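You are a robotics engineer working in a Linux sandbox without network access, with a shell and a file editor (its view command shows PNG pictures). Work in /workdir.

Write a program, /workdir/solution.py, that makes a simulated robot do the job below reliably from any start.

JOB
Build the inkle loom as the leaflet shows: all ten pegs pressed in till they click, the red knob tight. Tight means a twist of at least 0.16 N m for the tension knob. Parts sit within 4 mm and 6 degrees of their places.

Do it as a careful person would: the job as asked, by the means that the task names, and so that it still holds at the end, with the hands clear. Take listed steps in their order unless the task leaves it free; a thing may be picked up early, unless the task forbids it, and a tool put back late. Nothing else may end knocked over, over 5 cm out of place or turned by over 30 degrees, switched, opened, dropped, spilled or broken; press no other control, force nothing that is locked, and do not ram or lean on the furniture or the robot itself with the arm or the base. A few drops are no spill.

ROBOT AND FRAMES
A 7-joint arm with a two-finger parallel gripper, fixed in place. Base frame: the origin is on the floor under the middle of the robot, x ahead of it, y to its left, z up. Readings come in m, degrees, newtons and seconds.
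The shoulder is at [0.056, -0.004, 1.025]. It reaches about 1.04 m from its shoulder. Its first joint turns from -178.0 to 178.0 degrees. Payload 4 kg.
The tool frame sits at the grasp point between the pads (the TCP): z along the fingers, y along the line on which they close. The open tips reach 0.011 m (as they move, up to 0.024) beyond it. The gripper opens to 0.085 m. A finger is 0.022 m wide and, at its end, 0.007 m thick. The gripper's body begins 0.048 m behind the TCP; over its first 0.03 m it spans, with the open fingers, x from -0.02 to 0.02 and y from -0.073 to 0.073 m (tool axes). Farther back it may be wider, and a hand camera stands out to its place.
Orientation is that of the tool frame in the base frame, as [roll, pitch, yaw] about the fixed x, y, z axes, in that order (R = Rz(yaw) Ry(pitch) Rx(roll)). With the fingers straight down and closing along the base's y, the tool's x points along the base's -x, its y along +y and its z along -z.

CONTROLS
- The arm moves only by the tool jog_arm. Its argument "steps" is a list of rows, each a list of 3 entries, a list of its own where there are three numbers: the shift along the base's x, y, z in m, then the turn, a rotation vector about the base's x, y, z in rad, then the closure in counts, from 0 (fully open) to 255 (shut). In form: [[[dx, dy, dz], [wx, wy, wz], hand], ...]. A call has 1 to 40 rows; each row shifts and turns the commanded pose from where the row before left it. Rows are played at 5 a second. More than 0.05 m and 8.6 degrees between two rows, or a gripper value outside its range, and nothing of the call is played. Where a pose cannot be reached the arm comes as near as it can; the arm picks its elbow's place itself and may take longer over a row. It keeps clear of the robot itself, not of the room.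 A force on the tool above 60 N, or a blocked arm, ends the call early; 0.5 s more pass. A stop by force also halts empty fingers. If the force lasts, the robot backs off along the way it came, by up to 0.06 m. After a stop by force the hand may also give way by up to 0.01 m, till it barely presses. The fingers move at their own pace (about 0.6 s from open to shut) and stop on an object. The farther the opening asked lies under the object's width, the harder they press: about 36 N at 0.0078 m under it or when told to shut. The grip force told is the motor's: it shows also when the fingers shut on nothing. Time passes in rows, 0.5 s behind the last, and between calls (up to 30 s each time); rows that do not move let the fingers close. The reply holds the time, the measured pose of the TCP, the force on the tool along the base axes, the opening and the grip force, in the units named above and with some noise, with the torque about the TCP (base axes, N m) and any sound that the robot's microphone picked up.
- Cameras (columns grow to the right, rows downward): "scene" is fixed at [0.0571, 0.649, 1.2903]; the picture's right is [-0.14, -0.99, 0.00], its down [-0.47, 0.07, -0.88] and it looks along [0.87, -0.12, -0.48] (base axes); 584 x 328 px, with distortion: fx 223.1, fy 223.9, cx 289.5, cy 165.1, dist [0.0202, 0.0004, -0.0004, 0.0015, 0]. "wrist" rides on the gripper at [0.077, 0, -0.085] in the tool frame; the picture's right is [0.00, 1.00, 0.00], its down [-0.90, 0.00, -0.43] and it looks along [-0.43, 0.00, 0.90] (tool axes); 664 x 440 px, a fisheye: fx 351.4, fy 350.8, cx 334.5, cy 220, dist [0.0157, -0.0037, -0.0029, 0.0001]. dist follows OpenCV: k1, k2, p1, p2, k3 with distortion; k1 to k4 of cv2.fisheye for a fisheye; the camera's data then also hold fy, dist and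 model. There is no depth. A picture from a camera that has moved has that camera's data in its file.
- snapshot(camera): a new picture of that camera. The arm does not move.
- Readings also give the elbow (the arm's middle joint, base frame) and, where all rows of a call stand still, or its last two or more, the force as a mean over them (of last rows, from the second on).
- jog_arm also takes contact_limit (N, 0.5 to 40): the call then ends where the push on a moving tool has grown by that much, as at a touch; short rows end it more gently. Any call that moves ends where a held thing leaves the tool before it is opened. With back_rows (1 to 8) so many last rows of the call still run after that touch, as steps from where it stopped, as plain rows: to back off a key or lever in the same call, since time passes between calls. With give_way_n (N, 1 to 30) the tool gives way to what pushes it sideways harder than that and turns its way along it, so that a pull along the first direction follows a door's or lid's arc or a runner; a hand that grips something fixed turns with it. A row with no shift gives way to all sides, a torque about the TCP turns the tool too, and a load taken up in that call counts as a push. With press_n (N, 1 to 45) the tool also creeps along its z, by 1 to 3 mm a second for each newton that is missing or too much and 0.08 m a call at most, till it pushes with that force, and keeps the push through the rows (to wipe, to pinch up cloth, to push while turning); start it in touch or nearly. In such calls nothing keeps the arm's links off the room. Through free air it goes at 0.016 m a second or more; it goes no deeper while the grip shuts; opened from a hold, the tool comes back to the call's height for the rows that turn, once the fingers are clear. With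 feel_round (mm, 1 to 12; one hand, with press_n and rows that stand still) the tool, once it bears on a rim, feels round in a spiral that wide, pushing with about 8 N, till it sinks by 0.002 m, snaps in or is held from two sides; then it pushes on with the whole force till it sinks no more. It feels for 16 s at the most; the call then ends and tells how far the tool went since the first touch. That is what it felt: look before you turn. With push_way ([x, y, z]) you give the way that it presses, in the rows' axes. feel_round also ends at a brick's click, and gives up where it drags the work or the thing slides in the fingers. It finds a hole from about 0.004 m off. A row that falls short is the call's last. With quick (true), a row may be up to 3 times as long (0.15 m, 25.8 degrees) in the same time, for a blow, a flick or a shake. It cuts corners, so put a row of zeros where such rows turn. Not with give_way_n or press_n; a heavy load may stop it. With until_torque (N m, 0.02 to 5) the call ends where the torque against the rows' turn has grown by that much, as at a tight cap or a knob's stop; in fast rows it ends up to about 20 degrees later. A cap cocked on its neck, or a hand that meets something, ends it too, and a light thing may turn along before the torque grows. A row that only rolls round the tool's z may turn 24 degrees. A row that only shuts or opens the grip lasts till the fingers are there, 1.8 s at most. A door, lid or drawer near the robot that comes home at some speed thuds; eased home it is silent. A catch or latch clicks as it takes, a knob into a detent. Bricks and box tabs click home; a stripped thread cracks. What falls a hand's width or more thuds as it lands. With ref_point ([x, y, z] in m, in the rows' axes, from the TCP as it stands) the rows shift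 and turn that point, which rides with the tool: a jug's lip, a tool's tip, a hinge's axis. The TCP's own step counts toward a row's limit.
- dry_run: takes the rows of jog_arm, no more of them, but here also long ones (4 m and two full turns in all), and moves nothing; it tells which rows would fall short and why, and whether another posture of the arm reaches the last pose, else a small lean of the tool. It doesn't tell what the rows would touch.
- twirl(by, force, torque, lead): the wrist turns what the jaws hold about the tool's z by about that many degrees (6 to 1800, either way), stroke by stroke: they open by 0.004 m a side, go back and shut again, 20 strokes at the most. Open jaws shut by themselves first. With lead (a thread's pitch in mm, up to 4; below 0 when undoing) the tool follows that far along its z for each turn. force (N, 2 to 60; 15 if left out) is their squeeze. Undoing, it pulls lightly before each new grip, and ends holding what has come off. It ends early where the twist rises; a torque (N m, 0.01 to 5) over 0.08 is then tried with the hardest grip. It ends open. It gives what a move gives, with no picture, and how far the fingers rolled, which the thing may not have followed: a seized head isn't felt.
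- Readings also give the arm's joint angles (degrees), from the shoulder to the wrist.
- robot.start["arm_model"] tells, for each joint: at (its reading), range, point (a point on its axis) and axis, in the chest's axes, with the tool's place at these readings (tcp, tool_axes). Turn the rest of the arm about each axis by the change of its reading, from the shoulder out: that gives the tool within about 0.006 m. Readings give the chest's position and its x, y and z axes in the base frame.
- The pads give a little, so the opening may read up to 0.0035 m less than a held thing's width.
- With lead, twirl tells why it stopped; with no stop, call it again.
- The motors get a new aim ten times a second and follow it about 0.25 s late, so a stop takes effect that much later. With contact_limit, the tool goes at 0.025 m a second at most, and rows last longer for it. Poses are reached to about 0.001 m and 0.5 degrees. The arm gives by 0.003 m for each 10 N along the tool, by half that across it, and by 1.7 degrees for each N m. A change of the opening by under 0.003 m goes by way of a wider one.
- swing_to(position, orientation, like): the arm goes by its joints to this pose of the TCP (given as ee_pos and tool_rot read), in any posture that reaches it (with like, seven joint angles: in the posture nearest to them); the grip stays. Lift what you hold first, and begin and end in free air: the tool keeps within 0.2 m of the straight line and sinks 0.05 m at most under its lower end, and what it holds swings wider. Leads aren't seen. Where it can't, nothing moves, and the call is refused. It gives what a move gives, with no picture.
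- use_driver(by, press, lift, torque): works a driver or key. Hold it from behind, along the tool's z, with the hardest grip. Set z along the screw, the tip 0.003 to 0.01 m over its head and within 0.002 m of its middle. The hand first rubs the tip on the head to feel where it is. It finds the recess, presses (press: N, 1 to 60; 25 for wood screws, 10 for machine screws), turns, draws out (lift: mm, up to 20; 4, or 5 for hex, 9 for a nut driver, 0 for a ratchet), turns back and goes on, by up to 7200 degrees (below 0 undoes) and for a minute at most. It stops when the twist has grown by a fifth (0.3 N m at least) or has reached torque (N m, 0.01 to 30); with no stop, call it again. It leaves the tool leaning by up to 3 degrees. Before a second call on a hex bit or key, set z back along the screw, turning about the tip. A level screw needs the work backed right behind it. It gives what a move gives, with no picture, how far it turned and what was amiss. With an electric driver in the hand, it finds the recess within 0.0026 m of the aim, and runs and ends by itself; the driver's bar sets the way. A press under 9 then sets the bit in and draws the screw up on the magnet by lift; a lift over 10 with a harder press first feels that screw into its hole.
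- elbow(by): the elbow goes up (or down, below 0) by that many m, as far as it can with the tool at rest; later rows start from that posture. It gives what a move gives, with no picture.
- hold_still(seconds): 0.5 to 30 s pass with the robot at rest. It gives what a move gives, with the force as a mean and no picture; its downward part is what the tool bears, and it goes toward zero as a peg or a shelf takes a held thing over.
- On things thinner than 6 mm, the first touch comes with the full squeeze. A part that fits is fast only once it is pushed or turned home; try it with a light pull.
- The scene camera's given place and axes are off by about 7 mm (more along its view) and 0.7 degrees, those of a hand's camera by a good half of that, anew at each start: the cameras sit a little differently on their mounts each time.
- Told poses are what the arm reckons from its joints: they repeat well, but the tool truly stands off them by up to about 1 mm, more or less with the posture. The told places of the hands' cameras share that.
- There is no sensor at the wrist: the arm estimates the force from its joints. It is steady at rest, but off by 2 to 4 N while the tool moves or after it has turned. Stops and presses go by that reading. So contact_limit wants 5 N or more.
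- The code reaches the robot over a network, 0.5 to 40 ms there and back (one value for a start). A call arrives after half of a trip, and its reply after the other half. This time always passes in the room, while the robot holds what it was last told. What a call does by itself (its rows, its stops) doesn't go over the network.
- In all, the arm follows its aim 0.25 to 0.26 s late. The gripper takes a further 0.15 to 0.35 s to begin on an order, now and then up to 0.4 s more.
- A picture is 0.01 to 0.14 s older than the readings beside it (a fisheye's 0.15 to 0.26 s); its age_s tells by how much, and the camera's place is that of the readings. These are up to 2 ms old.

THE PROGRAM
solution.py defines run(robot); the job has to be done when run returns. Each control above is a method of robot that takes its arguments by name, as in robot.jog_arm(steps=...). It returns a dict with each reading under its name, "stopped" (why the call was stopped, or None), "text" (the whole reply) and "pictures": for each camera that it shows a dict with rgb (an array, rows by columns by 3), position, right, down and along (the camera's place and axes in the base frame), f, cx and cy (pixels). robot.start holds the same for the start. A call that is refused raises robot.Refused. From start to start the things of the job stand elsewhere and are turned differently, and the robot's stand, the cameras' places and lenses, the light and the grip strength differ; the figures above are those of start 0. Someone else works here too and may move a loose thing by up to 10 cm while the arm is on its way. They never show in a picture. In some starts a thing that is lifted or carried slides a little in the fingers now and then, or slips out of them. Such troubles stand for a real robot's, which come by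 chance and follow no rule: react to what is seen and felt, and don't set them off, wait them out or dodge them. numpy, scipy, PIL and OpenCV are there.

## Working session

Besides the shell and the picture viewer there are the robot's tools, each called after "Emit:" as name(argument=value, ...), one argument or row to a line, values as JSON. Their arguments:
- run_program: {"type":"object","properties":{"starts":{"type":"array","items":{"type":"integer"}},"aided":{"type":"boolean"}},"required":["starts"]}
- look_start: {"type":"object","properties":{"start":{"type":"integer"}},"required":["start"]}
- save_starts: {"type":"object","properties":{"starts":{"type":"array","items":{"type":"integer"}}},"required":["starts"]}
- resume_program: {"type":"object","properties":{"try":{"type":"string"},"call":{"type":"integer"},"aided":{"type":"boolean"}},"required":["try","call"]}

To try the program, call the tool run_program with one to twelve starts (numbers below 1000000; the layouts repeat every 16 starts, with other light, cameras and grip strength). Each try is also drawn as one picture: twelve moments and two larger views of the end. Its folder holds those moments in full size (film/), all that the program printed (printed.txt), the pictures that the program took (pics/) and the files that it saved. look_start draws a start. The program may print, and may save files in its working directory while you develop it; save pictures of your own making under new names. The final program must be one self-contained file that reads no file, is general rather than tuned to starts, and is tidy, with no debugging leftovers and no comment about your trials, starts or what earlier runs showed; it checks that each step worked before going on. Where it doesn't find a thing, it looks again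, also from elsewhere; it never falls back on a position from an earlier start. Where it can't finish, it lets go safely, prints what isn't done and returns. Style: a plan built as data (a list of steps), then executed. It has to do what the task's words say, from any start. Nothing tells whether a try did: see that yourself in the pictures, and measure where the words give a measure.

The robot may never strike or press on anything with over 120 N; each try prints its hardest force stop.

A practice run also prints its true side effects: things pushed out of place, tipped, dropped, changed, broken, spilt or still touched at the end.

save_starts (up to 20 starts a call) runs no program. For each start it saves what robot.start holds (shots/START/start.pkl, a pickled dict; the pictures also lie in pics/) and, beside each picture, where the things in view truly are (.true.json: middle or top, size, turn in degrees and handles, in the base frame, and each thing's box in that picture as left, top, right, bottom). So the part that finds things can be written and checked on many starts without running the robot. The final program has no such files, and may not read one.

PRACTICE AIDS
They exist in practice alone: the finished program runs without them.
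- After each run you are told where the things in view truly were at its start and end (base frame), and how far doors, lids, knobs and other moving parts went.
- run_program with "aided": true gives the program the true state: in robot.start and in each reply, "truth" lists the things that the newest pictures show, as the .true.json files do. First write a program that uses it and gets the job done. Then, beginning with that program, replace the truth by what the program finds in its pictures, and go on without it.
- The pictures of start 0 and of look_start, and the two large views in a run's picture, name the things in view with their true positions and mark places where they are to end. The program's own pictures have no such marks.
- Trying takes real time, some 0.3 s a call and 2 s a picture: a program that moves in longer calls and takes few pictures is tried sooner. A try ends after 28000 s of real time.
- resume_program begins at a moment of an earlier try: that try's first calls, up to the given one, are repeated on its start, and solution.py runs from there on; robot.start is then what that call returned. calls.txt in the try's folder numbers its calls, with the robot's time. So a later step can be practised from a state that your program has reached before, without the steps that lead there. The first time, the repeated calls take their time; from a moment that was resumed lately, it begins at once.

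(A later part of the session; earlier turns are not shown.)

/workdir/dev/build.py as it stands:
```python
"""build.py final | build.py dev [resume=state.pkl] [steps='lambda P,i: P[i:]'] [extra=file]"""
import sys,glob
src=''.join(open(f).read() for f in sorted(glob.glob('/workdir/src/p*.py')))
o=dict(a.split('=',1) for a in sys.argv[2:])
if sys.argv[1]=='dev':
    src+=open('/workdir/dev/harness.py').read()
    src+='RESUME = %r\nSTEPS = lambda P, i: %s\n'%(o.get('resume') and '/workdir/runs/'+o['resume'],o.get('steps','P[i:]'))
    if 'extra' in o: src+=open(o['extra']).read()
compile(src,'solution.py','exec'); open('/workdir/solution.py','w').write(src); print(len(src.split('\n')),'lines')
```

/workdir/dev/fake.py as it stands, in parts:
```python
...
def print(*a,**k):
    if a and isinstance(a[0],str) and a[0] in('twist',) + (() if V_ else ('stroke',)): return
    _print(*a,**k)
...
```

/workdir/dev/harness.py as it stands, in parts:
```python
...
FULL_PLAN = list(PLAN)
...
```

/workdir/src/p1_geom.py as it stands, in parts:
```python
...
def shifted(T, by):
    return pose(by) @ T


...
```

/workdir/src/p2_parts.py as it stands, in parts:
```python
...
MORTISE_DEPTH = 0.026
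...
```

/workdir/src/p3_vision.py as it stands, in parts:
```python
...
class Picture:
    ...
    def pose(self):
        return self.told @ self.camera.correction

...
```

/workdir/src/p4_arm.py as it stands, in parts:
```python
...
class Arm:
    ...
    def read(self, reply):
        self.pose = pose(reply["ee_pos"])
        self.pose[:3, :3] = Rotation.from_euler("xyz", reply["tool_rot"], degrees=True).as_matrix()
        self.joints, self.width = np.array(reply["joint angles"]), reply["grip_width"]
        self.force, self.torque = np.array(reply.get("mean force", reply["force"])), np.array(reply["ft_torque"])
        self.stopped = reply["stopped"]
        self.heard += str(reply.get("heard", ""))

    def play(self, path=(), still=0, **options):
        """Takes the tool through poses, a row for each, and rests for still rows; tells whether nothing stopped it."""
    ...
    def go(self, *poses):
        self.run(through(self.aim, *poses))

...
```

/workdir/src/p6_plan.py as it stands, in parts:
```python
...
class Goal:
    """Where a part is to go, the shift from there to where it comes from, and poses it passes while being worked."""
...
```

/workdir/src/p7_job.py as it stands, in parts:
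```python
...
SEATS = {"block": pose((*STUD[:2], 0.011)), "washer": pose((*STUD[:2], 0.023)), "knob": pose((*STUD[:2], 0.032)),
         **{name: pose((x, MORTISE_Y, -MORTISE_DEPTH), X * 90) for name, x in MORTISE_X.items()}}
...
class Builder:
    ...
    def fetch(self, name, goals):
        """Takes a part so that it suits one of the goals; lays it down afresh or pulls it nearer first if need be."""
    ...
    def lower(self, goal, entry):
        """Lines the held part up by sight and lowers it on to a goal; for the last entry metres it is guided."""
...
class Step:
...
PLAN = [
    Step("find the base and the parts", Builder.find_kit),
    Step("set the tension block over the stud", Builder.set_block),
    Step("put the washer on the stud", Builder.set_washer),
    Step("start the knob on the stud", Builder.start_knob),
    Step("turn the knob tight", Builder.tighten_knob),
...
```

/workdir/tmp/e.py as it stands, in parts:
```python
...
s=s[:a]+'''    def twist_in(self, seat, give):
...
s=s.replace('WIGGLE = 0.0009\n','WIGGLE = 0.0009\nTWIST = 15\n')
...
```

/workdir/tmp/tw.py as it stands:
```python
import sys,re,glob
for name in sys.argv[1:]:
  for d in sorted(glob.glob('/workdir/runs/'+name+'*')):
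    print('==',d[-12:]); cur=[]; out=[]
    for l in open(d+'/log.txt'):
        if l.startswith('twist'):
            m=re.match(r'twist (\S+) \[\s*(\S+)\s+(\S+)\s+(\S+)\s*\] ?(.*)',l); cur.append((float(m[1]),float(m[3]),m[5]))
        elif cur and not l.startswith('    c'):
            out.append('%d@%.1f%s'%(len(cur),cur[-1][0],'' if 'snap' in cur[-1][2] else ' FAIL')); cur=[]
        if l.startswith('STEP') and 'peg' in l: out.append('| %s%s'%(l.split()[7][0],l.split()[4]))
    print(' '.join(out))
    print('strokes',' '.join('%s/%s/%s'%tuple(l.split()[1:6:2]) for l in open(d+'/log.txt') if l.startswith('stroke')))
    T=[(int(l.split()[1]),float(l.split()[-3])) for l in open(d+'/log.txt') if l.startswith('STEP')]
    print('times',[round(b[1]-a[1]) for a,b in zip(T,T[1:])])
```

```bash
cd /workdir; python3 tmp/tw.py 031
```

```text
== /031_start48
| s1 1@-13.9 FAIL 1@-11.9 FAIL 1@-9.9 FAIL 1@-7.9 FAIL 1@-5.9 FAIL 1@-3.0 FAIL 1@-2.6 FAIL 1@-2.2 FAIL 1@-1.8 FAIL 1@-1.4 FAIL 1@-1.0 FAIL 1@-0.6 FAIL 1@-0.2 FAIL 1@0.2 FAIL 1@0.6 FAIL 1@1.0 FAIL 1@1.5 FAIL 1@1.9 FAIL 1@2.3 FAIL 1@2.7 FAIL 1@3.1 FAIL 1@3.5 FAIL 1@3.9 FAIL 1@4.3 FAIL 1@4.7 FAIL 1@5.1 FAIL 1@5.5 FAIL 1@3.0 FAIL 1@0.9 FAIL 1@-1.2 FAIL 1@-3.3 FAIL 1@-5.4 FAIL 1@-7.5 FAIL 1@-9.6 FAIL 1@-11.7 FAIL 1@-13.8 FAIL 1@-15.9 FAIL 1@-13.9 FAIL 1@-11.9 FAIL 1@-9.9 FAIL 1@-7.9 FAIL 1@-5.9 FAIL 1@-3.0 FAIL 1@-2.6 FAIL 1@-2.2 FAIL 1@-1.8 FAIL 1@-1.4 FAIL 1@-1.0 FAIL 1@-0.6 | s2 1@-16.0 FAIL 1@-14.0 FAIL 1@-12.0 FAIL 1@-10.0 FAIL 1@-8.0 FAIL 1@-6.0 FAIL 1@-4.0 FAIL 1@-3.0 FAIL 1@-2.6 | t1 1@-13.9 FAIL 1@-11.9 FAIL 1@-9.9 FAIL 1@-7.9 FAIL 1@-5.9 FAIL 1@-3.0 FAIL 1@-2.6 | t2 1@-16.0 FAIL 1@-14.0 FAIL 1@-12.0 FAIL 1@-10.0 FAIL 1@-8.0 FAIL 1@-6.0 FAIL 1@-4.0 FAIL 1@-3.0 FAIL 1@-2.6 | t3 1@-18.1 FAIL 1@-16.1 FAIL 1@-14.1 FAIL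 1@-12.1 FAIL 1@-10.1 FAIL 1@-8.1 FAIL 1@-6.1 FAIL 1@-4.1 FAIL 1@-3.0 FAIL 1@-2.6 FAIL 1@-2.2 | t4 1@-20.2 FAIL 1@-18.2 FAIL 1@-16.2 FAIL 1@-14.2 FAIL 1@-12.2 FAIL 1@-10.2 FAIL 1@-8.2 FAIL 1@-6.2 FAIL 1@-4.2 FAIL 1@-3.0 FAIL 1@-2.6 FAIL 1@-2.2 FAIL 1@-1.8 FAIL 1@-1.4 | t5 1@-22.3 FAIL 1@-20.3 FAIL 1@-18.3 FAIL 1@-16.3 FAIL 1@-14.3 FAIL 1@-12.3 FAIL 1@-10.3 FAIL 1@-8.3 FAIL 1@-6.3 FAIL 1@-4.3 FAIL 1@-3.0 FAIL 1@-2.6 FAIL 1@-2.2 FAIL 1@-1.8 FAIL 1@-1.4 FAIL 1@-1.0 | m1 1@-13.9 FAIL 1@-11.9 FAIL 1@-9.9 FAIL 1@-7.9 FAIL 1@-5.9 FAIL 1@-3.0 FAIL 1@-2.6 FAIL 1@-2.2 FAIL 1@-1.8 FAIL 1@-1.4 | m2 1@-16.0 FAIL 1@-14.0 FAIL 1@-12.0 FAIL 1@-10.0 FAIL 1@-8.0 FAIL 1@-6.0 FAIL 1@-4.0 FAIL 1@-3.0 | m3 1@-18.1 FAIL 1@-16.1 FAIL 1@-14.1 FAIL 1@-12.1 FAIL 1@-10.1 FAIL 1@-8.1 FAIL 1@-6.1 FAIL 1@-4.1 FAIL 1@-3.0 FAIL 1@-2.6
strokes 248/0.6/0 408/0.6/0 569/0.5/0 729/0.2/0 889/0.3/0 1048/0.2/0 1208/0.5/0 1369/0.3/0 1529/0.9/0 1689/1.0/0 1849/0.6/0 2009/0.6/0 2169/0.1/0 2240/0.2/0 2254/0.9/0 2269/2.7/0 2283/3.9/0 2296/6.3/0 2310/13.5/1 2324/13.6/2
times [43, 39, 37, 54, 205, 53, 55, 109, 195, 45, 38, 43, 47, 51, 56, 48, 46, 46]
== /031_start51
| s1 1@-13.9 FAIL 1@-11.9 FAIL 1@-9.9 FAIL 1@-7.9 FAIL 1@-5.9 FAIL 1@-3.0 FAIL 1@-2.6 FAIL 1@-2.2 FAIL 1@-1.8 | s2 1@-16.0 FAIL 1@-14.0 FAIL 1@-12.0 FAIL 1@-10.0 FAIL 1@-8.0 FAIL 1@-6.0 FAIL 1@-4.0 FAIL 1@-3.0 FAIL 1@-2.6 FAIL 1@-2.2 FAIL 1@-1.8 FAIL 1@-1.4 | t1 1@-13.9 FAIL 1@-11.9 FAIL 1@-9.9 FAIL 1@-7.9 FAIL 1@-5.9 FAIL 1@-3.0 FAIL 1@-2.6 | t2 1@-16.0 FAIL 1@-14.0 FAIL 1@-12.0 FAIL 1@-10.0 FAIL 1@-8.0 FAIL 1@-6.0 FAIL 1@-4.0 FAIL 1@-3.0 FAIL 1@-2.6 | t3 1@-18.1 FAIL 1@-16.1 FAIL 1@-14.1 FAIL 1@-12.1 FAIL 1@-10.1 FAIL 1@-8.1 FAIL 1@-6.1 FAIL 1@-4.1 FAIL 1@-3.0 FAIL 1@-2.6 FAIL 1@-2.2 | t4 1@-20.2 FAIL 1@-18.2 FAIL 1@-16.2 FAIL 1@-14.2 FAIL 1@-12.2 FAIL 1@-10.2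 FAIL 1@-8.2 FAIL 1@-6.2 FAIL 1@-4.2 FAIL 1@-3.0 FAIL 1@-2.6 FAIL 1@-2.2 FAIL 1@-1.8 FAIL 1@-1.4 | t5 1@-22.3 FAIL 1@-20.3 FAIL 1@-18.3 FAIL 1@-16.3 FAIL 1@-14.3 FAIL 1@-12.3 FAIL 1@-10.3 FAIL 1@-8.3 FAIL 1@-6.3 FAIL 1@-4.3 FAIL 1@-3.0 FAIL 1@-2.6 FAIL 1@-2.2 FAIL 1@-1.8 FAIL 1@-1.4 FAIL 1@-1.0 FAIL 1@-0.6 FAIL 1@-0.2 | m1 1@-13.9 FAIL 1@-11.9 FAIL 1@-9.9 FAIL 1@-7.9 FAIL 1@-5.9 FAIL 1@-3.0 FAIL 1@-2.6 | m2 1@-16.0 FAIL 1@-14.0 FAIL 1@-12.0 FAIL 1@-10.0 FAIL 1@-8.0 FAIL 1@-6.0 FAIL 1@-4.0 FAIL 1@-3.0 FAIL 1@-2.6 | m3 1@-18.1 FAIL 1@-16.1 FAIL 1@-14.1 FAIL 1@-12.1 FAIL 1@-10.1 FAIL 1@-8.1 FAIL 1@-6.1 FAIL 1@-4.1 FAIL 1@-3.0 FAIL 1@-2.6 FAIL 1@-2.2
strokes 408/0.3/0 729/1.3/0 1049/1.4/0 1369/1.2/0 1689/0.5/0 2009/1.1/0 2240/1.9/0 2254/1.6/0 2268/0.7/0 2282/9.2/1 2296/13.7/2
times [44, 34, 22, 26, 139, 55, 55, 58, 40, 47, 35, 40, 46, 51, 61, 44, 45, 50]
== /031_start56
| s1 1@-13.9 FAIL 1@-11.9 FAIL 1@-9.9 FAIL 1@-7.9 FAIL 1@-5.9 FAIL 1@-3.0 FAIL 1@-2.6 FAIL 1@-2.2 FAIL 1@-1.8 FAIL 1@-1.4 FAIL 1@-1.0 FAIL 1@-0.6 | s2 1@-16.0 FAIL 1@-14.0 FAIL 1@-12.0 FAIL 1@-10.0 FAIL 1@-8.0 FAIL 1@-6.0 FAIL 1@-4.0 FAIL 1@-3.0 FAIL 1@-2.6 FAIL 1@-2.2 | t1 1@-13.9 FAIL 1@-11.9 FAIL 1@-9.9 FAIL 1@-7.9 FAIL 1@-5.9 FAIL 1@-3.0 FAIL 1@-2.6 | t2 1@-16.0 FAIL 1@-14.0 FAIL 1@-12.0 FAIL 1@-10.0 FAIL 1@-8.0 FAIL 1@-6.0 FAIL 1@-4.0 FAIL 1@-3.0 FAIL 1@-2.6 | t3 1@-18.1 FAIL 1@-16.1 FAIL 1@-14.1 FAIL 1@-12.1 FAIL 1@-10.1 FAIL 1@-8.1 FAIL 1@-6.1 FAIL 1@-4.1 FAIL 1@-3.0 FAIL 1@-2.6 FAIL 1@-2.2 | t4 1@-20.2 FAIL 1@-18.2 FAIL 1@-16.2 FAIL 1@-14.2 FAIL 1@-12.2 FAIL 1@-10.2 FAIL 1@-8.2 FAIL 1@-6.2 FAIL 1@-4.2 FAIL 1@-3.0 FAIL 1@-2.6 FAIL 1@-2.2 FAIL 1@-1.8 FAIL 1@-1.4 FAIL 1@-1.0 | t5 1@-22.3 FAIL 1@-20.3 FAIL 1@-18.3 FAIL 1@-16.3 FAIL 1@-14.3 FAIL 1@-12.3 FAIL 1@-10.3 FAIL 1@-8.3 FAIL 1@-6.3 FAIL 1@-4.3 FAIL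 1@-3.0 FAIL 1@-2.6 FAIL 1@-2.2 FAIL 1@-1.8 FAIL 1@-1.4 FAIL 1@-1.0 | m1 1@-13.9 FAIL 1@-11.9 FAIL 1@-9.9 FAIL 1@-7.9 FAIL 1@-5.9 FAIL 1@-3.0 FAIL 1@-2.6 | m2 1@-16.0 FAIL 1@-14.0 FAIL 1@-12.0 FAIL 1@-10.0 FAIL 1@-8.0 FAIL 1@-6.0 FAIL 1@-4.0 FAIL 1@-3.0 FAIL 1@-2.6 FAIL 1@-2.2 | m3 1@-18.1 FAIL 1@-16.1 FAIL 1@-14.1 FAIL 1@-12.1 FAIL 1@-10.1 FAIL 1@-8.1 FAIL 1@-6.1 FAIL 1@-4.1 FAIL 1@-3.0 FAIL 1@-2.6 FAIL 1@-2.2 FAIL 1@-1.8
strokes 408/1.7/0 728/0.5/0 1048/1.7/0 1368/2.7/0 1688/0.5/0 2008/2.2/0 2240/0.9/0 2254/0.7/0 2269/1.5/0 2282/3.3/0 2296/13.1/1 2310/14.2/2
times [40, 52, 36, 25, 150, 28, 28, 52, 47, 62, 44, 45, 45, 52, 71, 56, 47, 51]
== /031_start58
| s1 1@-13.9 FAIL 1@-11.9 FAIL 1@-9.9 FAIL 1@-7.9 FAIL 1@-5.9 FAIL 1@-3.0 FAIL 1@-2.6 FAIL 1@-2.2 FAIL 1@-1.8 FAIL 1@-1.4 | s2 1@-16.0 FAIL 1@-14.0 FAIL 1@-12.0 FAIL 1@-10.0 FAIL 1@-8.0 FAIL 1@-6.0 FAIL 1@-4.0 FAIL 1@-3.0 FAIL 1@-2.6 FAIL 1@-2.2 FAIL 1@-1.8 | t1 1@-13.9 FAIL 1@-11.9 FAIL 1@-9.9 FAIL 1@-7.9 FAIL 1@-5.9 FAIL 1@-3.0 FAIL 1@-2.6 | t2 1@-16.0 FAIL 1@-14.0 FAIL 1@-12.0 FAIL 1@-10.0 FAIL 1@-8.0 FAIL 1@-6.0 FAIL 1@-4.0 FAIL 1@-3.0 FAIL 1@-2.6 FAIL 1@-2.2 | t3 1@-18.1 FAIL 1@-16.1 FAIL 1@-14.1 FAIL 1@-12.1 FAIL 1@-10.1 FAIL 1@-8.1 FAIL 1@-6.1 FAIL 1@-4.1 FAIL 1@-3.0 FAIL 1@-2.6 | t4 1@-20.2 FAIL 1@-18.2 FAIL 1@-16.2 FAIL 1@-14.2 FAIL 1@-12.2 FAIL 1@-10.2 FAIL 1@-8.2 FAIL 1@-6.2 FAIL 1@-4.2 FAIL 1@-3.0 FAIL 1@-2.6 FAIL 1@-2.2 FAIL 1@-1.8 FAIL 1@-1.4 FAIL 1@-1.0 | t5 1@-22.3 FAIL 1@-20.3 FAIL 1@-18.3 FAIL 1@-16.3 FAIL 1@-14.3 FAIL 1@-12.3 FAIL 1@-10.3 FAIL 1@-8.3 FAIL 1@-6.3 FAIL 1@-4.3 FAIL 1@-3.0 FAIL 1@-2.6 FAIL 1@-2.2 FAIL 1@-1.8 FAIL 1@-1.4 FAIL 1@-1.0 FAIL 1@-0.6 FAIL 1@-0.2 FAIL 1@0.2 FAIL 1@0.6 FAIL 1@1.0 | m1 1@-13.9 FAIL 1@-11.9 FAIL 1@-9.9 FAIL 1@-7.9 FAIL 1@-5.9 FAIL 1@-3.0 FAIL 1@-2.6 FAIL 1@-2.2 FAIL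 1@-1.8 FAIL 1@-1.4 FAIL 1@-1.0 FAIL 1@-0.6 | m2 1@-16.0 FAIL 1@-14.0 FAIL 1@-12.0 FAIL 1@-10.0 FAIL 1@-8.0 FAIL 1@-6.0 FAIL 1@-4.0 FAIL 1@-3.0 FAIL 1@-2.6 FAIL 1@-2.2 FAIL 1@-1.8 FAIL 1@-1.4 FAIL 1@-1.0 FAIL 1@-0.6 FAIL 1@-0.2 | m3 1@-18.1 FAIL 1@-16.1 FAIL 1@-14.1 FAIL 1@-12.1 FAIL 1@-10.1 FAIL 1@-8.1 FAIL 1@-6.1 FAIL 1@-4.1 FAIL 1@-3.0 FAIL 1@-2.6 FAIL 1@-2.2 FAIL 1@-1.8 FAIL 1@-1.4
strokes 216/0.1/0 344/5.7/0 472/3.7/0 600/0.2/0 728/0.3/0 856/0.3/0 985/5.8/0 1112/2.3/0 1240/0.2/0 1368/0.8/0 1496/1.0/0 1624/1.3/0 1752/0.3/0 1880/1.6/0 2008/1.7/0 2136/6.1/0 2240/0.5/0 2255/0.1/0 2270/0.6/0 2285/0.2/0 2299/13.7/1 2314/14.1/2
times [40, 50, 24, 56, 223, 26, 57, 137, 42, 42, 38, 46, 42, 54, 66, 51, 58, 54]
```

```bash
cd /workdir && cp -r src tmp/src_bak_031 && cat > tmp/tw.py <<'EOF'
import sys,glob,re
for d in sorted(glob.glob('/workdir/runs/%s_*'%sys.argv[1])):
    L=open(d+'/log.txt').read().split('\n'); out=[]; prev=None; T=[]; st=[]
    for l in L:
        if l.startswith('STEP'):
            T.append(float(l.split(' t ')[1].split()[0])); m=re.search(r'peg (\d) into the (\w)',l); prev=None
            if m: out.append('|'+m[2]+m[1])
        if l.startswith('twist'):
            v=float(l.split()[1])
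            if 'snap' in l: out.append(str(v))
            elif v==5.5: out.append('MISS')
        if l.startswith('stroke'): w=l.split(); st.append('%s/%s'%(w[1],w[3]))
        if l.startswith('END'): T.append(float(l.split()[2]))
    print(d[-12:],' '.join(out)); print('   strokes',' '.join(st[-4:]),' times',[round(b-a) for a,b in zip(T,T[1:])])
EOF
python3 tmp/tw.py 031; awk '/^STEP 8 /,/^STEP 9 /' runs/031_start48/log.txt | grep -v '^twist' | grep -v '^    c[0-9]* .*twist_in' | cut -c1-175 | awk '!/^    rel/ || (++n%3==0)' | head -70
```

```text
/031_start48 |s1 MISS -0.6 |s2 -2.6 |t1 -2.6 |t2 -2.6 |t3 -2.2 |t4 -1.4 |t5 -1.0 |m1 -1.4 |m2 -3.0 |m3 -2.6
   strokes 2283/3.9 2296/6.3 2310/13.5 2324/13.6  times [43, 39, 37, 54, 205, 53, 55, 109, 195, 45, 38, 43, 47, 51, 56, 48, 46, 46, 5]
/031_start51 |s1 -1.8 |s2 -1.4 |t1 -2.6 |t2 -2.6 |t3 -2.2 |t4 -1.4 |t5 -0.2 |m1 -2.6 |m2 -2.6 |m3 -2.2
   strokes 2254/1.6 2268/0.7 2282/9.2 2296/13.7  times [44, 34, 22, 26, 139, 55, 55, 58, 40, 47, 35, 40, 46, 51, 61, 44, 45, 50, 5]
/031_start56 |s1 -0.6 |s2 -2.2 |t1 -2.6 |t2 -2.6 |t3 -2.2 |t4 -1.0 |t5 -1.0 |m1 -2.6 |m2 -2.2 |m3 -1.8
   strokes 2269/1.5 2282/3.3 2296/13.1 2310/14.2  times [40, 52, 36, 25, 150, 28, 28, 52, 47, 62, 44, 45, 45, 52, 71, 56, 47, 51, 5]
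/031_start58 |s1 -1.4 |s2 -1.8 |t1 -2.6 |t2 -2.2 |t3 -2.6 |t4 -1.0 |t5 1.0 |m1 -0.6 |m2 -0.2 |m3 -1.4
   strokes 2270/0.6 2285/0.2 2299/13.7 2314/14.1  times [40, 50, 24, 56, 223, 26, 57, 137, 42, 42, 38, 46, 42, 54, 66, 51, 58, 54, 6]
STEP 8 press peg 1 into the short post call 424 t 594.8 cpu 44
    c425 t597.6  try_route<travel n11  [ 67.1 616.5 844.9] F [-0.1  3.  -0.4] w85.1 q [  55   54  -14   74 -128  -74    0]   
    pic 86 off [-2.  -1.7 -5.5] 1.12
    c428 t600.1  try_route<travel n5  [123.6 607.3 862.2] F [-0.6  1.7 -2.7] w85.1 q [  22   43  -31   86 -143  -51   24]   
    pic 87 off [-1.5 -1.2 -3.6] 0.62
  recognise#335 peg [86, 87] 1 of 1 cpu 0.3
       [-223.7  -15.5  -20.7]  err [ 0.6 -1.9  0.5] yaw -44.9/-45 tilt 0.0/90
  fit#336 locate peg [86, 87] sup 0.87 n277 moved [ 1.  -1.4  0.6] [-0.6 -0.  -0.2] err [ 0.6 -1.9  0.5] yaw -44.9/-45 tilt 0.6/90
  pick peg 9 tilt 15 w 0.014 cost 0
    c431 t604.1  try_route<change_posture n7  [ 105.6  487.3 1078.3] F [-0.3 -0.3 -1.5] w26.3 q [  10   17  -42   87 -160  -74   36]   
    c432 t619.3 swing_to swing<change_posture n0 {'like': [81.22532211878475, 16.467611875241694, 61.80379049986434, 91.19721476174907, -21.92019856358545, 67.87256904110644, 
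    c433 t621.2  try_route<travel n7  [129.5 602.  847. ] F [ 2.   0.1 -0.7] w26.3 q [  60   42   41   96  -47   43 -132]   
    pic 88 off [ 0.4 -0.4 -1.2] 0.13
  fit#338 confirm peg [86, 87, 88] sup 0.90 n415 moved [-0.1  0.   0. ] [-0.9  0.   0.1] err [ 0.5 -1.8  0.5] yaw -44.8/-45 tilt 0.9/90
  fit#339 confirm peg [88] sup 0.81 n138 moved [-0.1 -0.4 -0. ] [-0.   0.   0.1] err [ 0.3 -2.3  0.5] yaw -44.7/-45 tilt 0.0/90
    c436 t623.6  pick<pick n2  [127.2 613.6 801.4] F [2.  1.  0.4] w26.3 q [  58   47   38   96  -51   39 -129]   
    c437 t626.1  feel<pick n6 {'contact_limit': 9} [128.7 619.6 780.8] F [-2.4 -0.7 -1. ] w26.3 q [  57   50   36   95  -53   37 -128]   
    c438 t627.2  grip<pick n1  [128.6 619.6 780.9] F [-1.4 -1.9 -0.8] w14.3 q [  56   50   36   95  -53   37 -127]   
    c439 t628.1  pick<pick n2  [128.3 619.  841.5] F [-2.7 -2.3 -0.7] w14.3 q [  60   45   42   93  -48   45 -132]   
    c440 t630.5  try_route<travel n9  [217.4 573.  903.5] F [-1.3 -1.8 -0.2] w14.3 q [  52   38   45   91  -42   54 -128]   
    pic 89 off [ 0.4 -0.   1. ] 0.15
  fit#341 check_hold peg [89] sup 0.74 n52 moved [0.1 0.8 1.1] [-0.3 -0.   0.1] err [ 0.3 -1.8  1.3] yaw -45.3/-45 tilt 2.3/87
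  fit#342 refit base [89] sup 0.90 n281 moved [-0.2  1.2 -0.7] [ 0.   0.1 -0.2] at [352.2 648.6 784.2] yaw -45.74
    c443 t632.1  press_peg<attempt n2  [216.4 585.7 831.9] F [-2.1 -0.3 -1. ] w14.3 q [  49   45   41   93  -49   47 -123]   
    pic 90 off [-0.2  0.1  0.2] 0.22
  fit#344 find_hole hole [90] sup 1.00 n24 moved [ 0.5 -1.5 -0. ] [-0.  0.  0.] 
    rel left [-1.3 11.7  0. ] lean 2.0 tilt 87 post [-134.8   22.9   31.7] bel [-0.1 -1.2  1.6]
    rel left [-0.6 11.   0. ] lean 2.0 tilt 87 post [-134.9   31.4   31.7] bel [ 0.5 -1.2  1.8]
    rel left [0.1 9.  0. ] lean 0.0 tilt 88 post [-134.1   30.7   31.7] bel [ 0.4 -0.6  1.6]
    rel left [0.1 7.6 0. ] lean 0.0 tilt 91 post [-134.1   30.7   31.7] bel [-0.1 -1.6  1.8]
    rel left [-0.6  6.8  0. ] lean 0.0 tilt 93 post [-134.1   30.7   31.7] bel [-0.1 -0.9  1.5]
    rel left [-0.6  5.4  0. ] lean 0.0 tilt 93 post [-134.1   30.7   31.7] bel [-0.3 -1.2  1. ]
    rel left [-0.6  5.4  0. ] lean 0.0 tilt 95 post [-134.1   30.7   31.7] bel [-0.2 -0.7  1.1]
    rel left [-0.5  3.9  0. ] lean 1.0 tilt 96 post [-134.1   30.7   31.7] bel [ 0.1 -1.   1. ]
    rel left [0.2 4.6 0. ] lean 2.0 tilt 97 post [-133.5   31.4   31.7] bel [-0.  -0.1  0.7]
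    rel left [ 0.1 10.3  0. ] lean 1.0 tilt 97 post [-133.5   31.4   34.7] bel [ 0.1 -0.1  0.9]
    rel left [-2.1 15.3  0. ] lean 0.0 tilt 97 post [-134.8   30.    31.7] bel [-0.1 -0.1  1.3]
    rel left [-1.5 21.7  0. ] lean 0.0 tilt 97 post [-134.8   30.    31.7] bel [-0.2  0.5  1.4]
    c485 t716.2  try_route<travel n2  [216.5 573.2 902.4] F [-2.2 -1.5 -1.9] w14.3 q [  40   34   25   91  -27   48 -140]   
    pic 91 off [ 0.5 -0.6  0.2] 0.27
  fit#346 check_hold peg [91] sup 0.41 n58 moved [-0.  -3.2 -1.4] [0.5 0.  0. ] err [ 0.  -3.1 -0.7] yaw -45.9/-46 tilt 1.4/97
TROUBLE c487 p91 the peg has shifted in the fingers
press peg 1 into the short post: the peg has shifted in the fingers
    c488 t721.5  try_route<travel n20  [ 338.3  619.4 1056.4] F [-1.5  0.4 -2.8] w14.3 q [12 30 -9 71  6 54 -4]   
    pic 92 off [0.4 0.  1.3] 0.35
  fit#348 refit base [92] sup 0.93 n174 moved [-0.7  5.3  0.1] [ 0. -0. -2.] at [351.5 653.8 785. ] yaw -47.78
    c491 t724.9  try_route<travel n6  [318.  557.4 828.8] F [-0.2 -1.3 -4.6] w14.3 q [14 61 -6 48  5 87 -4]   
    pic 93 off [0.  0.2 0.7] 0.26
  fit#350 check_hold peg [93] sup 0.58 n50 moved [-0.7 -1.2  1.2] [2.4 0.  0. ] err [-1.2 -1.   3.4] yaw 105.5/105 tilt 2.5/99
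    c494 t726.5  lay_down<recover n1  [318.  558.  789.6] F [-0.8 -0.6 -4.8] w14.3 q [14 62 -6 54  5 78 -4]   
    c495 t727.8  feel<lay_down n4 {'contact_limit': 9} [318.6 558.7 780.9] F [-1.3 -1.8  3.6] w14.3 q [14 62 -6 54  5 76 -4]   
    c496 t729.4  grip<release n1  [318.6 558.8 781. ] F [ 0.7  0.  -1.6] w26.3 q [14 62 -6 54  5 77 -4]   
    c497 t730.2  release<lay_down n2  [326.3 571.6 846.1] F [-0.6 -0.6  0.5] w26.3 q [14 61 -6 45  4 87 -4]   
    c498 t736.5  try_route<travel n28  [112.3 491.2 866.6] F [ 1.8 -1.2  5.6] w84.8 q [  7  40 -49 101  40  56 111]   
    pic 94 off [-0.2 -0.3  0.5] 0.13
    c501 t739.0  try_route<travel n6  [151.7 488.6 864.4] F [ 0.8 -3.1  7.1] w84.8 q [-14  54 -66  95  39  62 161]   
    pic 95 off [ 0.6 -0.6  0.1] 0.27
  recognise#355 peg [94, 95] 1 of 1 cpu 0.3
       [-215.9 -158.4  -22.1]  err [ 0.2  0.5 -0.2] yaw -44.6/-45 tilt 0.0/90
  fit#356 locate peg [94, 95] sup 0.89 n278 moved [0.4 1.3 0.6] [0.3 0.  0.6] err [ 0.2  0.5 -0.2] yaw -44.6/-45 tilt 0.3/90
  pick peg 6 tilt 15 w 0.014 cost 0
    c504 t748.8  try_route<travel n40  [131.4 474.  848.8] F [-0.6  0.6  2.2] w26.3 q [ 46  27  22 118 -34  28 -93]   
    c505 t750.3  try_route<travel n5  [129.5 472.8 846.6] F [ 0.2 -0.4  4.2] w26.3 q [  54   28   32  121  -44   27 -124]   
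    pic 96 off [ 1.2 -1.2 -0.8] 0.20
  fit#358 confirm peg [94, 95, 96] sup 0.82 n416 moved [ 0.1  0.  -0.2] [ 0.4 -0.  -0. ] err [ 0.3  0.5 -0.5] yaw -44.7/-45 tilt 0.4/90
  fit#359 confirm peg [96] sup 0.91 n138 moved [ 0.2 -1.  -0. ] [-0.  0.  0.] err [ 0.5 -0.4 -0.5] yaw -44.6/-45 tilt 0.0/90
    c508 t751.9  pick<pick n2  [130.  483.2 800.2] F [-0.6 -1.5  3.7] w26.3 q [  48   34   23  121  -53   20 -115]   
    c509 t753.6  feel<pick n6 {'contact_limit': 9} [129.8 490.1 779.3] F [ 1.3  1.8 -1.5] w26.0 q [  45   37   18  120  -57   17 -112]   
    c510 t754.9  grip<pick n1  [128.7 490.  779.5] F [-0.4  2.2  0.2] w14.3 q [  45   37   18  120  -57   17 -112]   
    c511 t756.0  pick<pick n2  [130.3 490.1 839.1] F [-0.3  0.8 -0.1] w14.3 q [  54   30   32  118  -45   28 -124]   
```

View /workdir/runs/031_start48/film.png

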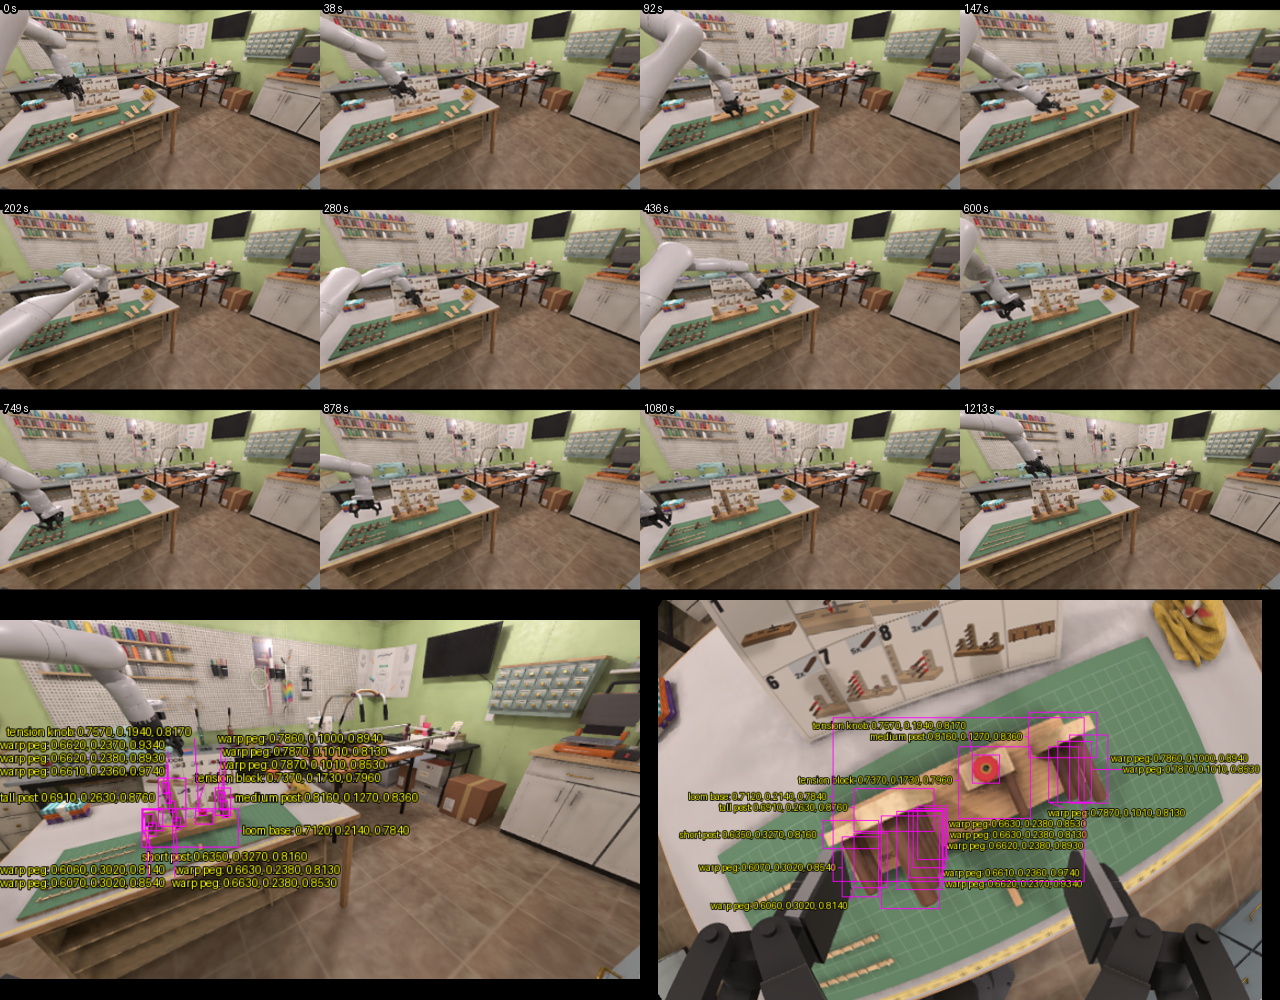

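```bash
cd /workdir && cat > tmp/a.py <<'EOF'
import sys,glob,re,numpy as np
np.set_printoptions(precision=1,suppress=True,linewidth=200)
def vec(s): return np.array(s.split(),float)
for d in sorted(glob.glob('/workdir/runs/%s_*'%sys.argv[1])):
    L=open(d+'/log.txt').read().split('\n'); R=[]; conf=None
    for i,l in enumerate(L):
        if 'confirm peg' in l: conf=vec(re.search(r'err \[(.*?)\]',l)[1])
        if 'check_hold peg' in l and 'err' in l and conf is not None:
            mv=vec(re.search(r'moved \[(.*?)\]',l)[1]); rot=vec(re.search(r'moved \[.*?\] \[(.*?)\]',l)[1]); e=vec(re.search(r'err \[(.*?)\]',l)[1])
            R.append(np.r_[conf,mv,rot[0],e,float(l.split('/')[-1])]); conf=None
    R=np.array(R); print(d[-8:],'conf',R[:,:3].mean(0),R[:,:3].std(0),'moved',R[:,3:7].mean(0),R[:,3:7].std(0),'err',R[:,7:].mean(0),R[:,7:].std(0))
    print('   z: conf',R[:,2],'\n      moved',R[:,5],'\n      err',R[:,9],'\n   y err',R[:,8],'tilt',R[:,10])
EOF
python3 tmp/a.py 031;  python3 tmp/a.py 027
```

```text
_start48 conf [ 0.8 -1.  -0.8] [0.4 0.6 0.6] moved [ 0.1  0.6  0.5 -0.4] [0.1 0.5 0.3 0.5] err [ 0.1 -0.3 -0.8 87.6] [0.4 0.7 0.9 0.5]
   z: conf [ 0.5 -0.5 -1.1 -0.9 -1.4 -0.7 -0.5 -0.9 -2.  -0.6 -1.1] 
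      moved [1.1 0.8 0.5 0.4 0.3 0.4 0.7 0.6 0.4 0.4 0. ] 
      err [ 1.3 -0.8  0.2 -1.3 -1.5 -1.2 -0.5 -1.  -2.  -1.1 -1. ] 
   y err [-1.8 -0.1 -1.   0.1  0.  -0.  -0.6  0.1  1.2 -1.  -0.2] tilt [87. 87. 88. 88. 88. 88. 87. 88. 87. 88. 88.]
_start51 conf [-0.2  1.  -1. ] [0.3 0.4 0.2] moved [-0.1  0.7  0.   0.3] [0.  0.3 0.2 0.5] err [-0.1  1.8 -1.4 88. ] [0.3 0.2 0.4 0. ]
   z: conf [-0.9 -1.3 -1.1 -1.1 -1.  -0.8 -1.4 -0.9 -0.9 -0.9] 
      moved [ 0.5 -0.2  0.1 -0.1  0.2 -0.1  0.1 -0.1  0.1 -0.2] 
      err [-0.8 -2.2 -2.1 -1.4 -1.3 -1.3 -1.4 -1.  -1.2 -1.3] 
   y err [1.5 1.7 2.2 1.9 1.4 1.5 1.9 1.8 2.  1.7] tilt [88. 88. 88. 88. 88. 88. 88. 88. 88. 88.]
_start56 conf [ 0.6 -0.1 -0.8] [0.3 0.6 0.3] moved [0.1 1.  0.3 0.3] [0.1 0.1 0.2 0.9] err [-0.1  0.9 -1.3 87.7] [0.3 0.4 0.5 0.5]
   z: conf [-1.4 -0.4 -0.9 -0.5 -0.7 -0.7 -0.9 -0.8 -0.8 -1.2] 
      moved [ 0.3 -0.1  0.3  0.2  0.5  0.4  0.9  0.3  0.2  0.5] 
      err [-1.9 -1.1 -1.3 -1.2 -0.8 -1.2 -0.3 -1.9 -1.3 -2.1] 
   y err [1.5 0.6 0.6 0.4 0.6 0.6 1.1 1.4 0.9 1.2] tilt [88. 88. 87. 88. 88. 88. 87. 88. 87. 88.]
_start58 conf [ 0.8 -0.  -1.5] [0.2 0.7 0.5] moved [-0.1  0.8  0.2  0.5] [0.1 0.5 0.4 0.4] err [ 0.6  0.3 -1.7 88. ] [0.3 0.7 0.5 0. ]
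   z: conf [-1.8 -0.6 -0.8 -1.9 -1.1 -1.7 -1.6 -2.  -2.2 -1.6] 
      moved [ 0.8 -0.3  0.3  0.9 -0.2  0.1 -0.2  0.3  0.2  0.2] 
      err [-1.8 -0.9 -1.4 -2.  -0.7 -2.4 -1.7 -2.2 -2.2 -1.3] 
   y err [ 0.7 -0.6 -0.1  0.1 -1.   0.8  0.9  0.9  1.5 -0.2] tilt [88. 88. 88. 88. 88. 88. 88. 88. 88. 88.]
_start29 conf [-0.8  0.3 -0.8] [0.3 0.4 0.3] moved [-0.1  0.7  0.1  0.3] [0.  0.2 0.4 0.6] err [-0.2  1.4 -1.2 87.9] [0.3 0.3 0.5 0.3]
   z: conf [-0.9 -0.8 -1.  -0.9 -0.8 -0.6 -0.4 -1.4 -0.5 -0.6] 
      moved [ 0.7 -0.1  0.4 -0.4  0.3 -0.2 -0.6  0.7  0.1 -0. ] 
      err [-0.3 -1.1 -1.3 -1.7 -1.5 -1.7 -0.9 -1.8 -0.3 -1.3] 
   y err [1.5 1.3 2.  1.8 1.1 1.4 0.8 1.4 1.1 1.1] tilt [88. 88. 88. 88. 88. 88. 87. 88. 88. 88.]
_start32 conf [ 0.   0.2 -0.4] [0.2 0.7 0.6] moved [ 0.1  1.   0.4 -0.2] [0.1 0.5 0.2 0.4] err [-0.1  1.2  0.  88. ] [0.3 0.5 0.8 0. ]
   z: conf [-0.1 -1.7  0.1 -0.4 -0.1 -0.3] 
      moved [ 0.6  0.5  0.3  0.7  0.5 -0. ] 
      err [ 0.2 -1.4  0.4  0.   1.1 -0.2] 
   y err [1.1 1.7 1.2 1.8 0.4 1.2] tilt [88. 88. 88. 88. 88. 88.]
_start42 conf [ 0.3  0.2 -0.2] [0.4 0.2 0.2] moved [-0.1  0.2  0.5  0.1] [0.1 0.6 0.3 0.3] err [ 0.   0.3 -0.1 88. ] [0.2 0.5 0.5 0. ]
   z: conf [ 0.3 -0.4 -0.1 -0.2 -0.4 -0.3 -0.4] 
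      moved [0.2 0.3 0.6 0.2 0.4 0.8 1.1] 
      err [-0.4 -0.3 -0.2 -0.2  1.  -0.4 -0. ] 
   y err [ 1.1  0.1  0.2  0.9 -0.1 -0.1 -0.2] tilt [88. 88. 88. 88. 88. 88. 88.]
```

```bash
cd /workdir && cat dev/mech_post.py | head -70; ls start0/pics; cat start0/pics/000_scene.json | head -c 600; grep -h "feel<lower\|lower<set_post" runs/031_start51/log.txt | cut -c1-170 | tail -8
```

```text
def rz(a): return Rot.from_rotvec(Z*np.radians(a)).as_matrix()
def about(T,point,rv):
    R=Rot.from_rotvec(rv).as_matrix(); return pose(point+R@(T[:3,3]-point),R@T[:3,:3])
def post(A,name,c,L,mu,su):
    Pn=pose(np.array(c)-V*L/2,np.array([U,V,Z]).T)
    if name=='tall post': G=tool(Pn[:3,3]+V*0.04+Z*0.0185,unit(-Z+V*0.6),V)
    else: G=tool(np.array(c)-V*0.02+Z*0.0165,unit(-Z+V*0.25),V)
    A.swing(sh(G,Z*0.1-V*0.05-U*0.05),0)
    A.go(sh(G,Z*0.06),hand=counts(0.06)); A.go(sh(G,Z*0.03),G,step=0.02); A.grip(255,'grip')
    hold=np.linalg.inv(Pn)@A.T
    A.go(sh(G,Z*0.07),step=0.02)
    S=pose(W(B[0]+su,B[1]-0.06,0.7585),np.array([-U,-V,Z]).T)
    mid=pose(W(B[0]+0.16,B[1]-0.13,0.85),rz(90)@np.array([U,V,Z]).T)
    A.go(mid@hold,sh(S,Z*0.07)@hold,tag='turn'); A.go(sh(S,Z*0.01)@hold,step=0.02); A.go(sh(S,-Z*0.001)@hold,step=0.003)
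    A.grip(counts(0.06)); A.go(sh(A.T,Z*0.06)); r=A.snap([name])
    t=[t for t in r['truth'] if t['name']==name][0]; a=np.radians(t['yaw']); ey=np.array([-np.sin(a),np.cos(a),0])
    S=pose(np.array(t['centre'])*[1,1,0]+Z*0.7585-ey*L/2,np.array([np.cross(ey,Z),ey,Z]).T)
    hold=tool(np.array([0,min(L-0.03,0.105),-0.0075+0.0015])+np.array([0,1,1])*0.022/2**.5+np.array([0,-1,1])*0.011/2**.5,np.array([0,-1,-1.]),np.array([0,-1,1.]))
    G=S@hold
    A.swing(sh(G,Z*0.1),0,'swing'); A.go(sh(G,Z*0.03),G,step=0.02); A.grip(255,'grip'); hold=np.linalg.inv(S)@A.T
    A.go(sh(G,Z*0.16),step=0.03)
    M=pose(W(B[0]+mu,B[1]+0.0207,TOP),np.array([U,Z,-V]).T)
    up=sh(M,Z*0.06-V*0.05)@hold
    half=tool(up[:3,3]+Z*0.03,G[:3,2],U)
    A.go(half,up,tag='roll')
    A.go(sh(M,Z*0.04)@hold,sh(M,Z*0.004)@hold,step=0.02,tag='near'); A.snap([name])
    A.still(5,'feel',press_n=12,feel_round=3,push_way=[0,0,-1])
    A.grip(counts(0.06)); A.go(sh(A.T,-A.T[:3,2]*0.1)); A.snap([name,'loom base'])
def truth(A,name): return [t for t in A.last['truth'] if t['name']==name][0]
def fetch(A,k,name,zz,first=False,row=0):
    t=np.radians(15); zt=V*np.sin(t)-Z*np.cos(t)
    c=W(B[0]-0.222-0.042*k,B[1]-0.140+0.13*row,0.763)
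    tip=c+V*0.0405
    G=tool(c-V*0.007-zt*0.016,zt,-V)
    A.snap(); p=truth(A,name)
    if first: A.swing(sh(G,Z*0.2),50)
    A.go(sh(G,Z*0.08),hand=counts(0.026))
    A.go(sh(G,Z*0.02),G,step=0.02); r=A.grip(255); hold=pose(-tip)@A.T
    assert r['grip_width']<0.017
    A.go(sh(G,Z*0.06),step=0.02)
    Rp=rz(p['yaw']+45); n=Rp@V
    H=np.array(p['centre'])*[1,1,0]-n*0.0075+Z*(0.759+zz)
    P=pose(H,Rp)@hold
    A.go(sh(P,-n*0.11),sh(P,-n*0.02)); A.go(sh(P,-n*0.004),step=0.01); A.go(sh(P,-n*0.002)); A.snap()
    return P,H,n
000_scene.json
000_scene.png
000_wrist.json
000_wrist.png
{"position": [0.0571, 0.649, 1.2903], "right": [-0.1379, -0.9904, 0.0], "down": [-0.4741, 0.066, -0.878], "along": [0.8696, -0.1211, -0.4787], "f": 223.1, "cx": 289.5, "cy": 165.1, "fy": 223.9, "dist": [0.0202, 0.0004, -0.0004, 0.0015, 0], "model": "radial", "age_s": 0.093}    c73 t97.9  feel<lower n4 {'contact_limit': 9} [395.3 565.8 830.8] F [0.3 0.  3.5] w25.8 q [  0  58 -27  58  24  69  10]   
    c95 t119.3  feel<lower n3 {'contact_limit': 9} [395.1 565.7 841. ] F [-1.6 -2.1  5.5] w31.3 q [  4  57 -16  54  14  72 -18]   
    c230 t314.7  lower<set_post n1  [216.  548.8 900.7] F [ 1.8 -0.4  0.9] w40.1 q [-27  44 -61 125 -48 -20 -94]   
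    c231 t317.1  feel<lower n9 {'contact_limit': 9} [215.2 549.3 868.1] F [ 0.2 -1.1  4.3] w40.1 q [-27  52 -62 126 -42 -26 -96]   
    c272 t370.3  lower<set_post n1  [485.2 549.4 919.4] F [ 5.2 -1.1  3.3] w40.1 q [  5  45  30  87 -80  57 -71]   
    c273 t372.7  feel<lower n9 {'contact_limit': 9} [485.4 550.2 887.4] F [-2.4  0.7  4.5] w40.1 q [  5  48  29  89 -84  56 -66]   
    c314 t427.9  lower<set_post n1  [299.9 547.1 919.5] F [4.  0.9 0.3] w40.1 q [  50   54   79  119 -106   82  -63]   
    c315 t430.3  feel<lower n9 {'contact_limit': 9} [299.8 547.6 886.9] F [-1.3  0.5  4.5] w40.1 q [  48   58   76  120 -111   83  -59]   
```

View /workdir/start0/pics/000_wrist.png

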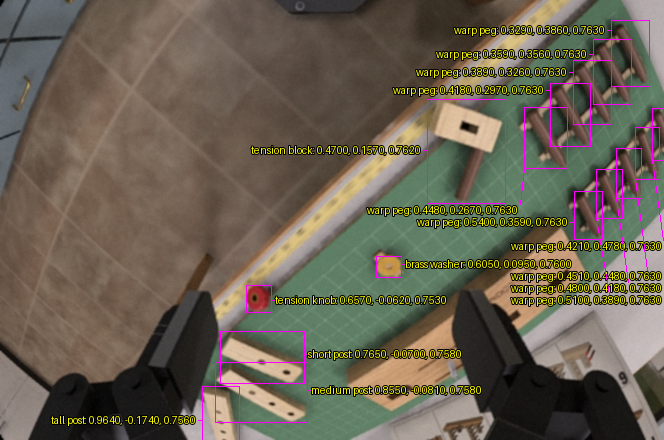

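```bash
cd /workdir && ls runs/031_start51/*.pkl | tr '\n' ' '; grep STEP runs/031_start51/log.txt | head -10; cat > tmp/x_post.py <<'EOF'
def set_post(self,name):
    arm=self.arm
    self.lower(self.fetch(name, [Goal(self.room.base @ SEATS[name], Z * 0.045)]), MORTISE_DEPTH)
    def tell(tag):
        r=arm.robot.snapshot(camera='scene'); print('EXP',tag,arm.pose[2,3].round(4),arm.force,repr(arm.heard),[(t['centre'],t['tilt']) for t in r['truth'] if t['name']==name])
    tell('lowered')
    for n in (15,28,42):
        arm.play(still=12,press_n=n,push_way=[0,0,-1]); tell('press %d'%n)
    arm.go(shifted(arm.aim,Z*0.018)); tell('pull')
    raise KeyError
PLAN[:]=FULL_PLAN[:]=[Step(s.words,set_post if s.action is Builder.set_post else s.action,s.arguments) for s in PLAN]
EOF
```

```text
runs/031_start51/state_0.pkl runs/031_start51/state_102.pkl runs/031_start51/state_193.pkl runs/031_start51/state_235.pkl runs/031_start51/state_277.pkl runs/031_start51/state_319.pkl runs/031_start51/state_33.pkl runs/031_start51/state_350.pkl runs/031_start51/state_384.pkl runs/031_start51/state_413.pkl runs/031_start51/state_444.pkl runs/031_start51/state_477.pkl runs/031_start51/state_513.pkl runs/031_start51/state_55.pkl runs/031_start51/state_553.pkl runs/031_start51/state_584.pkl runs/031_start51/state_615.pkl runs/031_start51/state_648.pkl runs/031_start51/state_651.pkl runs/031_start51/state_77.pkl runs/031_start51/trace.pkl STEP 0 find the base and the parts call 0 t 0 cpu 0
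STEP 1 set the tension block over the stud call 33 t 44.0 cpu 15
STEP 2 put the washer on the stud call 55 t 78.4 cpu 16
STEP 3 start the knob on the stud call 77 t 100.7 cpu 18
STEP 4 turn the knob tight call 102 t 126.7 cpu 20
STEP 5 stand the short post in its mortise call 193 t 265.3 cpu 21
STEP 6 stand the medium post in its mortise call 235 t 320.3 cpu 26
STEP 7 stand the tall post in its mortise call 277 t 375.5 cpu 29
STEP 8 press peg 1 into the short post call 319 t 433.1 cpu 34
STEP 9 press peg 2 into the short post call 350 t 473.4 cpu 35
```

```bash
cd /workdir && python3 dev/build.py dev resume=031_start51/state_193.pkl steps='P[i:i+1]' extra=tmp/x_post.py
```

```text
1646 lines
```

Emit:
resume_program(
  try="031_start51",
  call=193,
  aided=true,
)

```text
start 51: the program ran to its end; ended at 497 s after 155 calls; force stops 0; side effects: none; picture: runs/032_start51/film.png
truly, at the start (base frame, m): short post middle [0.6, -0.149, 0.756], turned -124.0 degrees; tall post middle [0.894, -0.153, 0.758], turned -54.0 degrees; medium post middle [0.784, -0.152, 0.758], turned -45.0 degrees; tension block middle [0.416, 0.117, 0.762], turned -31.0 degrees; brass washer middle [0.534, 0.025, 0.76], turned -45.0 degrees; warp peg middle [0.258, 0.315, 0.763], turned -45.0 degrees; warp peg middle [0.288, 0.285, 0.763], turned -45.0 degrees; warp peg middle [0.318, 0.256, 0.763], turned -45.0 degrees; warp peg middle [0.347, 0.226, 0.763], turned -45.0 degrees; warp peg middle [0.377, 0.196, 0.763], turned -45.0 degrees; warp peg middle [0.35, 0.407, 0.763], turned -45.0 degrees; warp peg middle [0.38, 0.377, 0.763], turned -45.0 degrees; warp peg middle [0.41, 0.348, 0.763], turned -45.0 degrees; warp peg middle [0.439, 0.318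, 0.763], turned -45.0 degrees; warp peg middle [0.469, 0.288, 0.763], turned -45.0 degrees; tension knob middle [0.624, -0.058, 0.759], turned -125.0 degrees
truly, at the end (base frame, m): short post middle [0.574, 0.219, 0.816], turned -16.0 degrees; tall post middle [0.894, -0.153, 0.758], turned -54.0 degrees; medium post middle [0.784, -0.152, 0.758], turned -45.0 degrees; tension block middle [0.74, 0.143, 0.796], turned -15.0 degrees; warp peg middle [0.259, 0.315, 0.763], turned -45.0 degrees; warp peg middle [0.288, 0.285, 0.763], turned -45.0 degrees; warp peg middle [0.318, 0.256, 0.763], turned -45.0 degrees; warp peg middle [0.348, 0.226, 0.763], turned -45.0 degrees; warp peg middle [0.377, 0.196, 0.763], turned -45.0 degrees; warp peg middle [0.35, 0.407, 0.763], turned -45.0 degrees; warp peg middle [0.38, 0.377, 0.763], turned -45.0 degrees; warp peg middle [0.41, 0.348, 0.763], turned -45.0 degrees; warp peg middle [0.44, 0.318, 0.763], turned -45.0 degrees; warp peg middle [0.469, 0.288, 0.763], turned -45.0 degrees; tension knob middle [0.747, 0.171, 0.817], turned 170.0 degrees; loom base middle [0.698, 0.164, 0.784], turned -16.0 degrees
TROUBLE c240 p12 the arm did not get where it was sent
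TROUBLE c241 p12 a move was cut short (stopped in row 7: the held thing left the tool; the commanded pose is now the measured one)
TROUBLE c297 p30 the short post is nowhere to be seen
TROUBLE c345 p46 the short post is nowhere to be seen
Not done: stand the short post in its mortise
END t 496.6 calls 348 pics 47 cpu 64
```

```bash
cd /workdir && grep EXP runs/032_start51/log.txt
```

```text
EXP lowered 0.8681 [-1.1  1.3  6.3] '' [([0.552, 0.247, 0.816], 91)]
EXP press 15 0.8677 [-0.2  1.2 13.6] '' [([0.553, 0.248, 0.816], 90)]
EXP press 28 0.8518 [ 0.3  1.8 21.7] '' [([0.553, 0.248, 0.816], 90)]
EXP press 42 0.8083 [-0.4  2.3 25.9] '' [([0.553, 0.247, 0.816], 90)]
```

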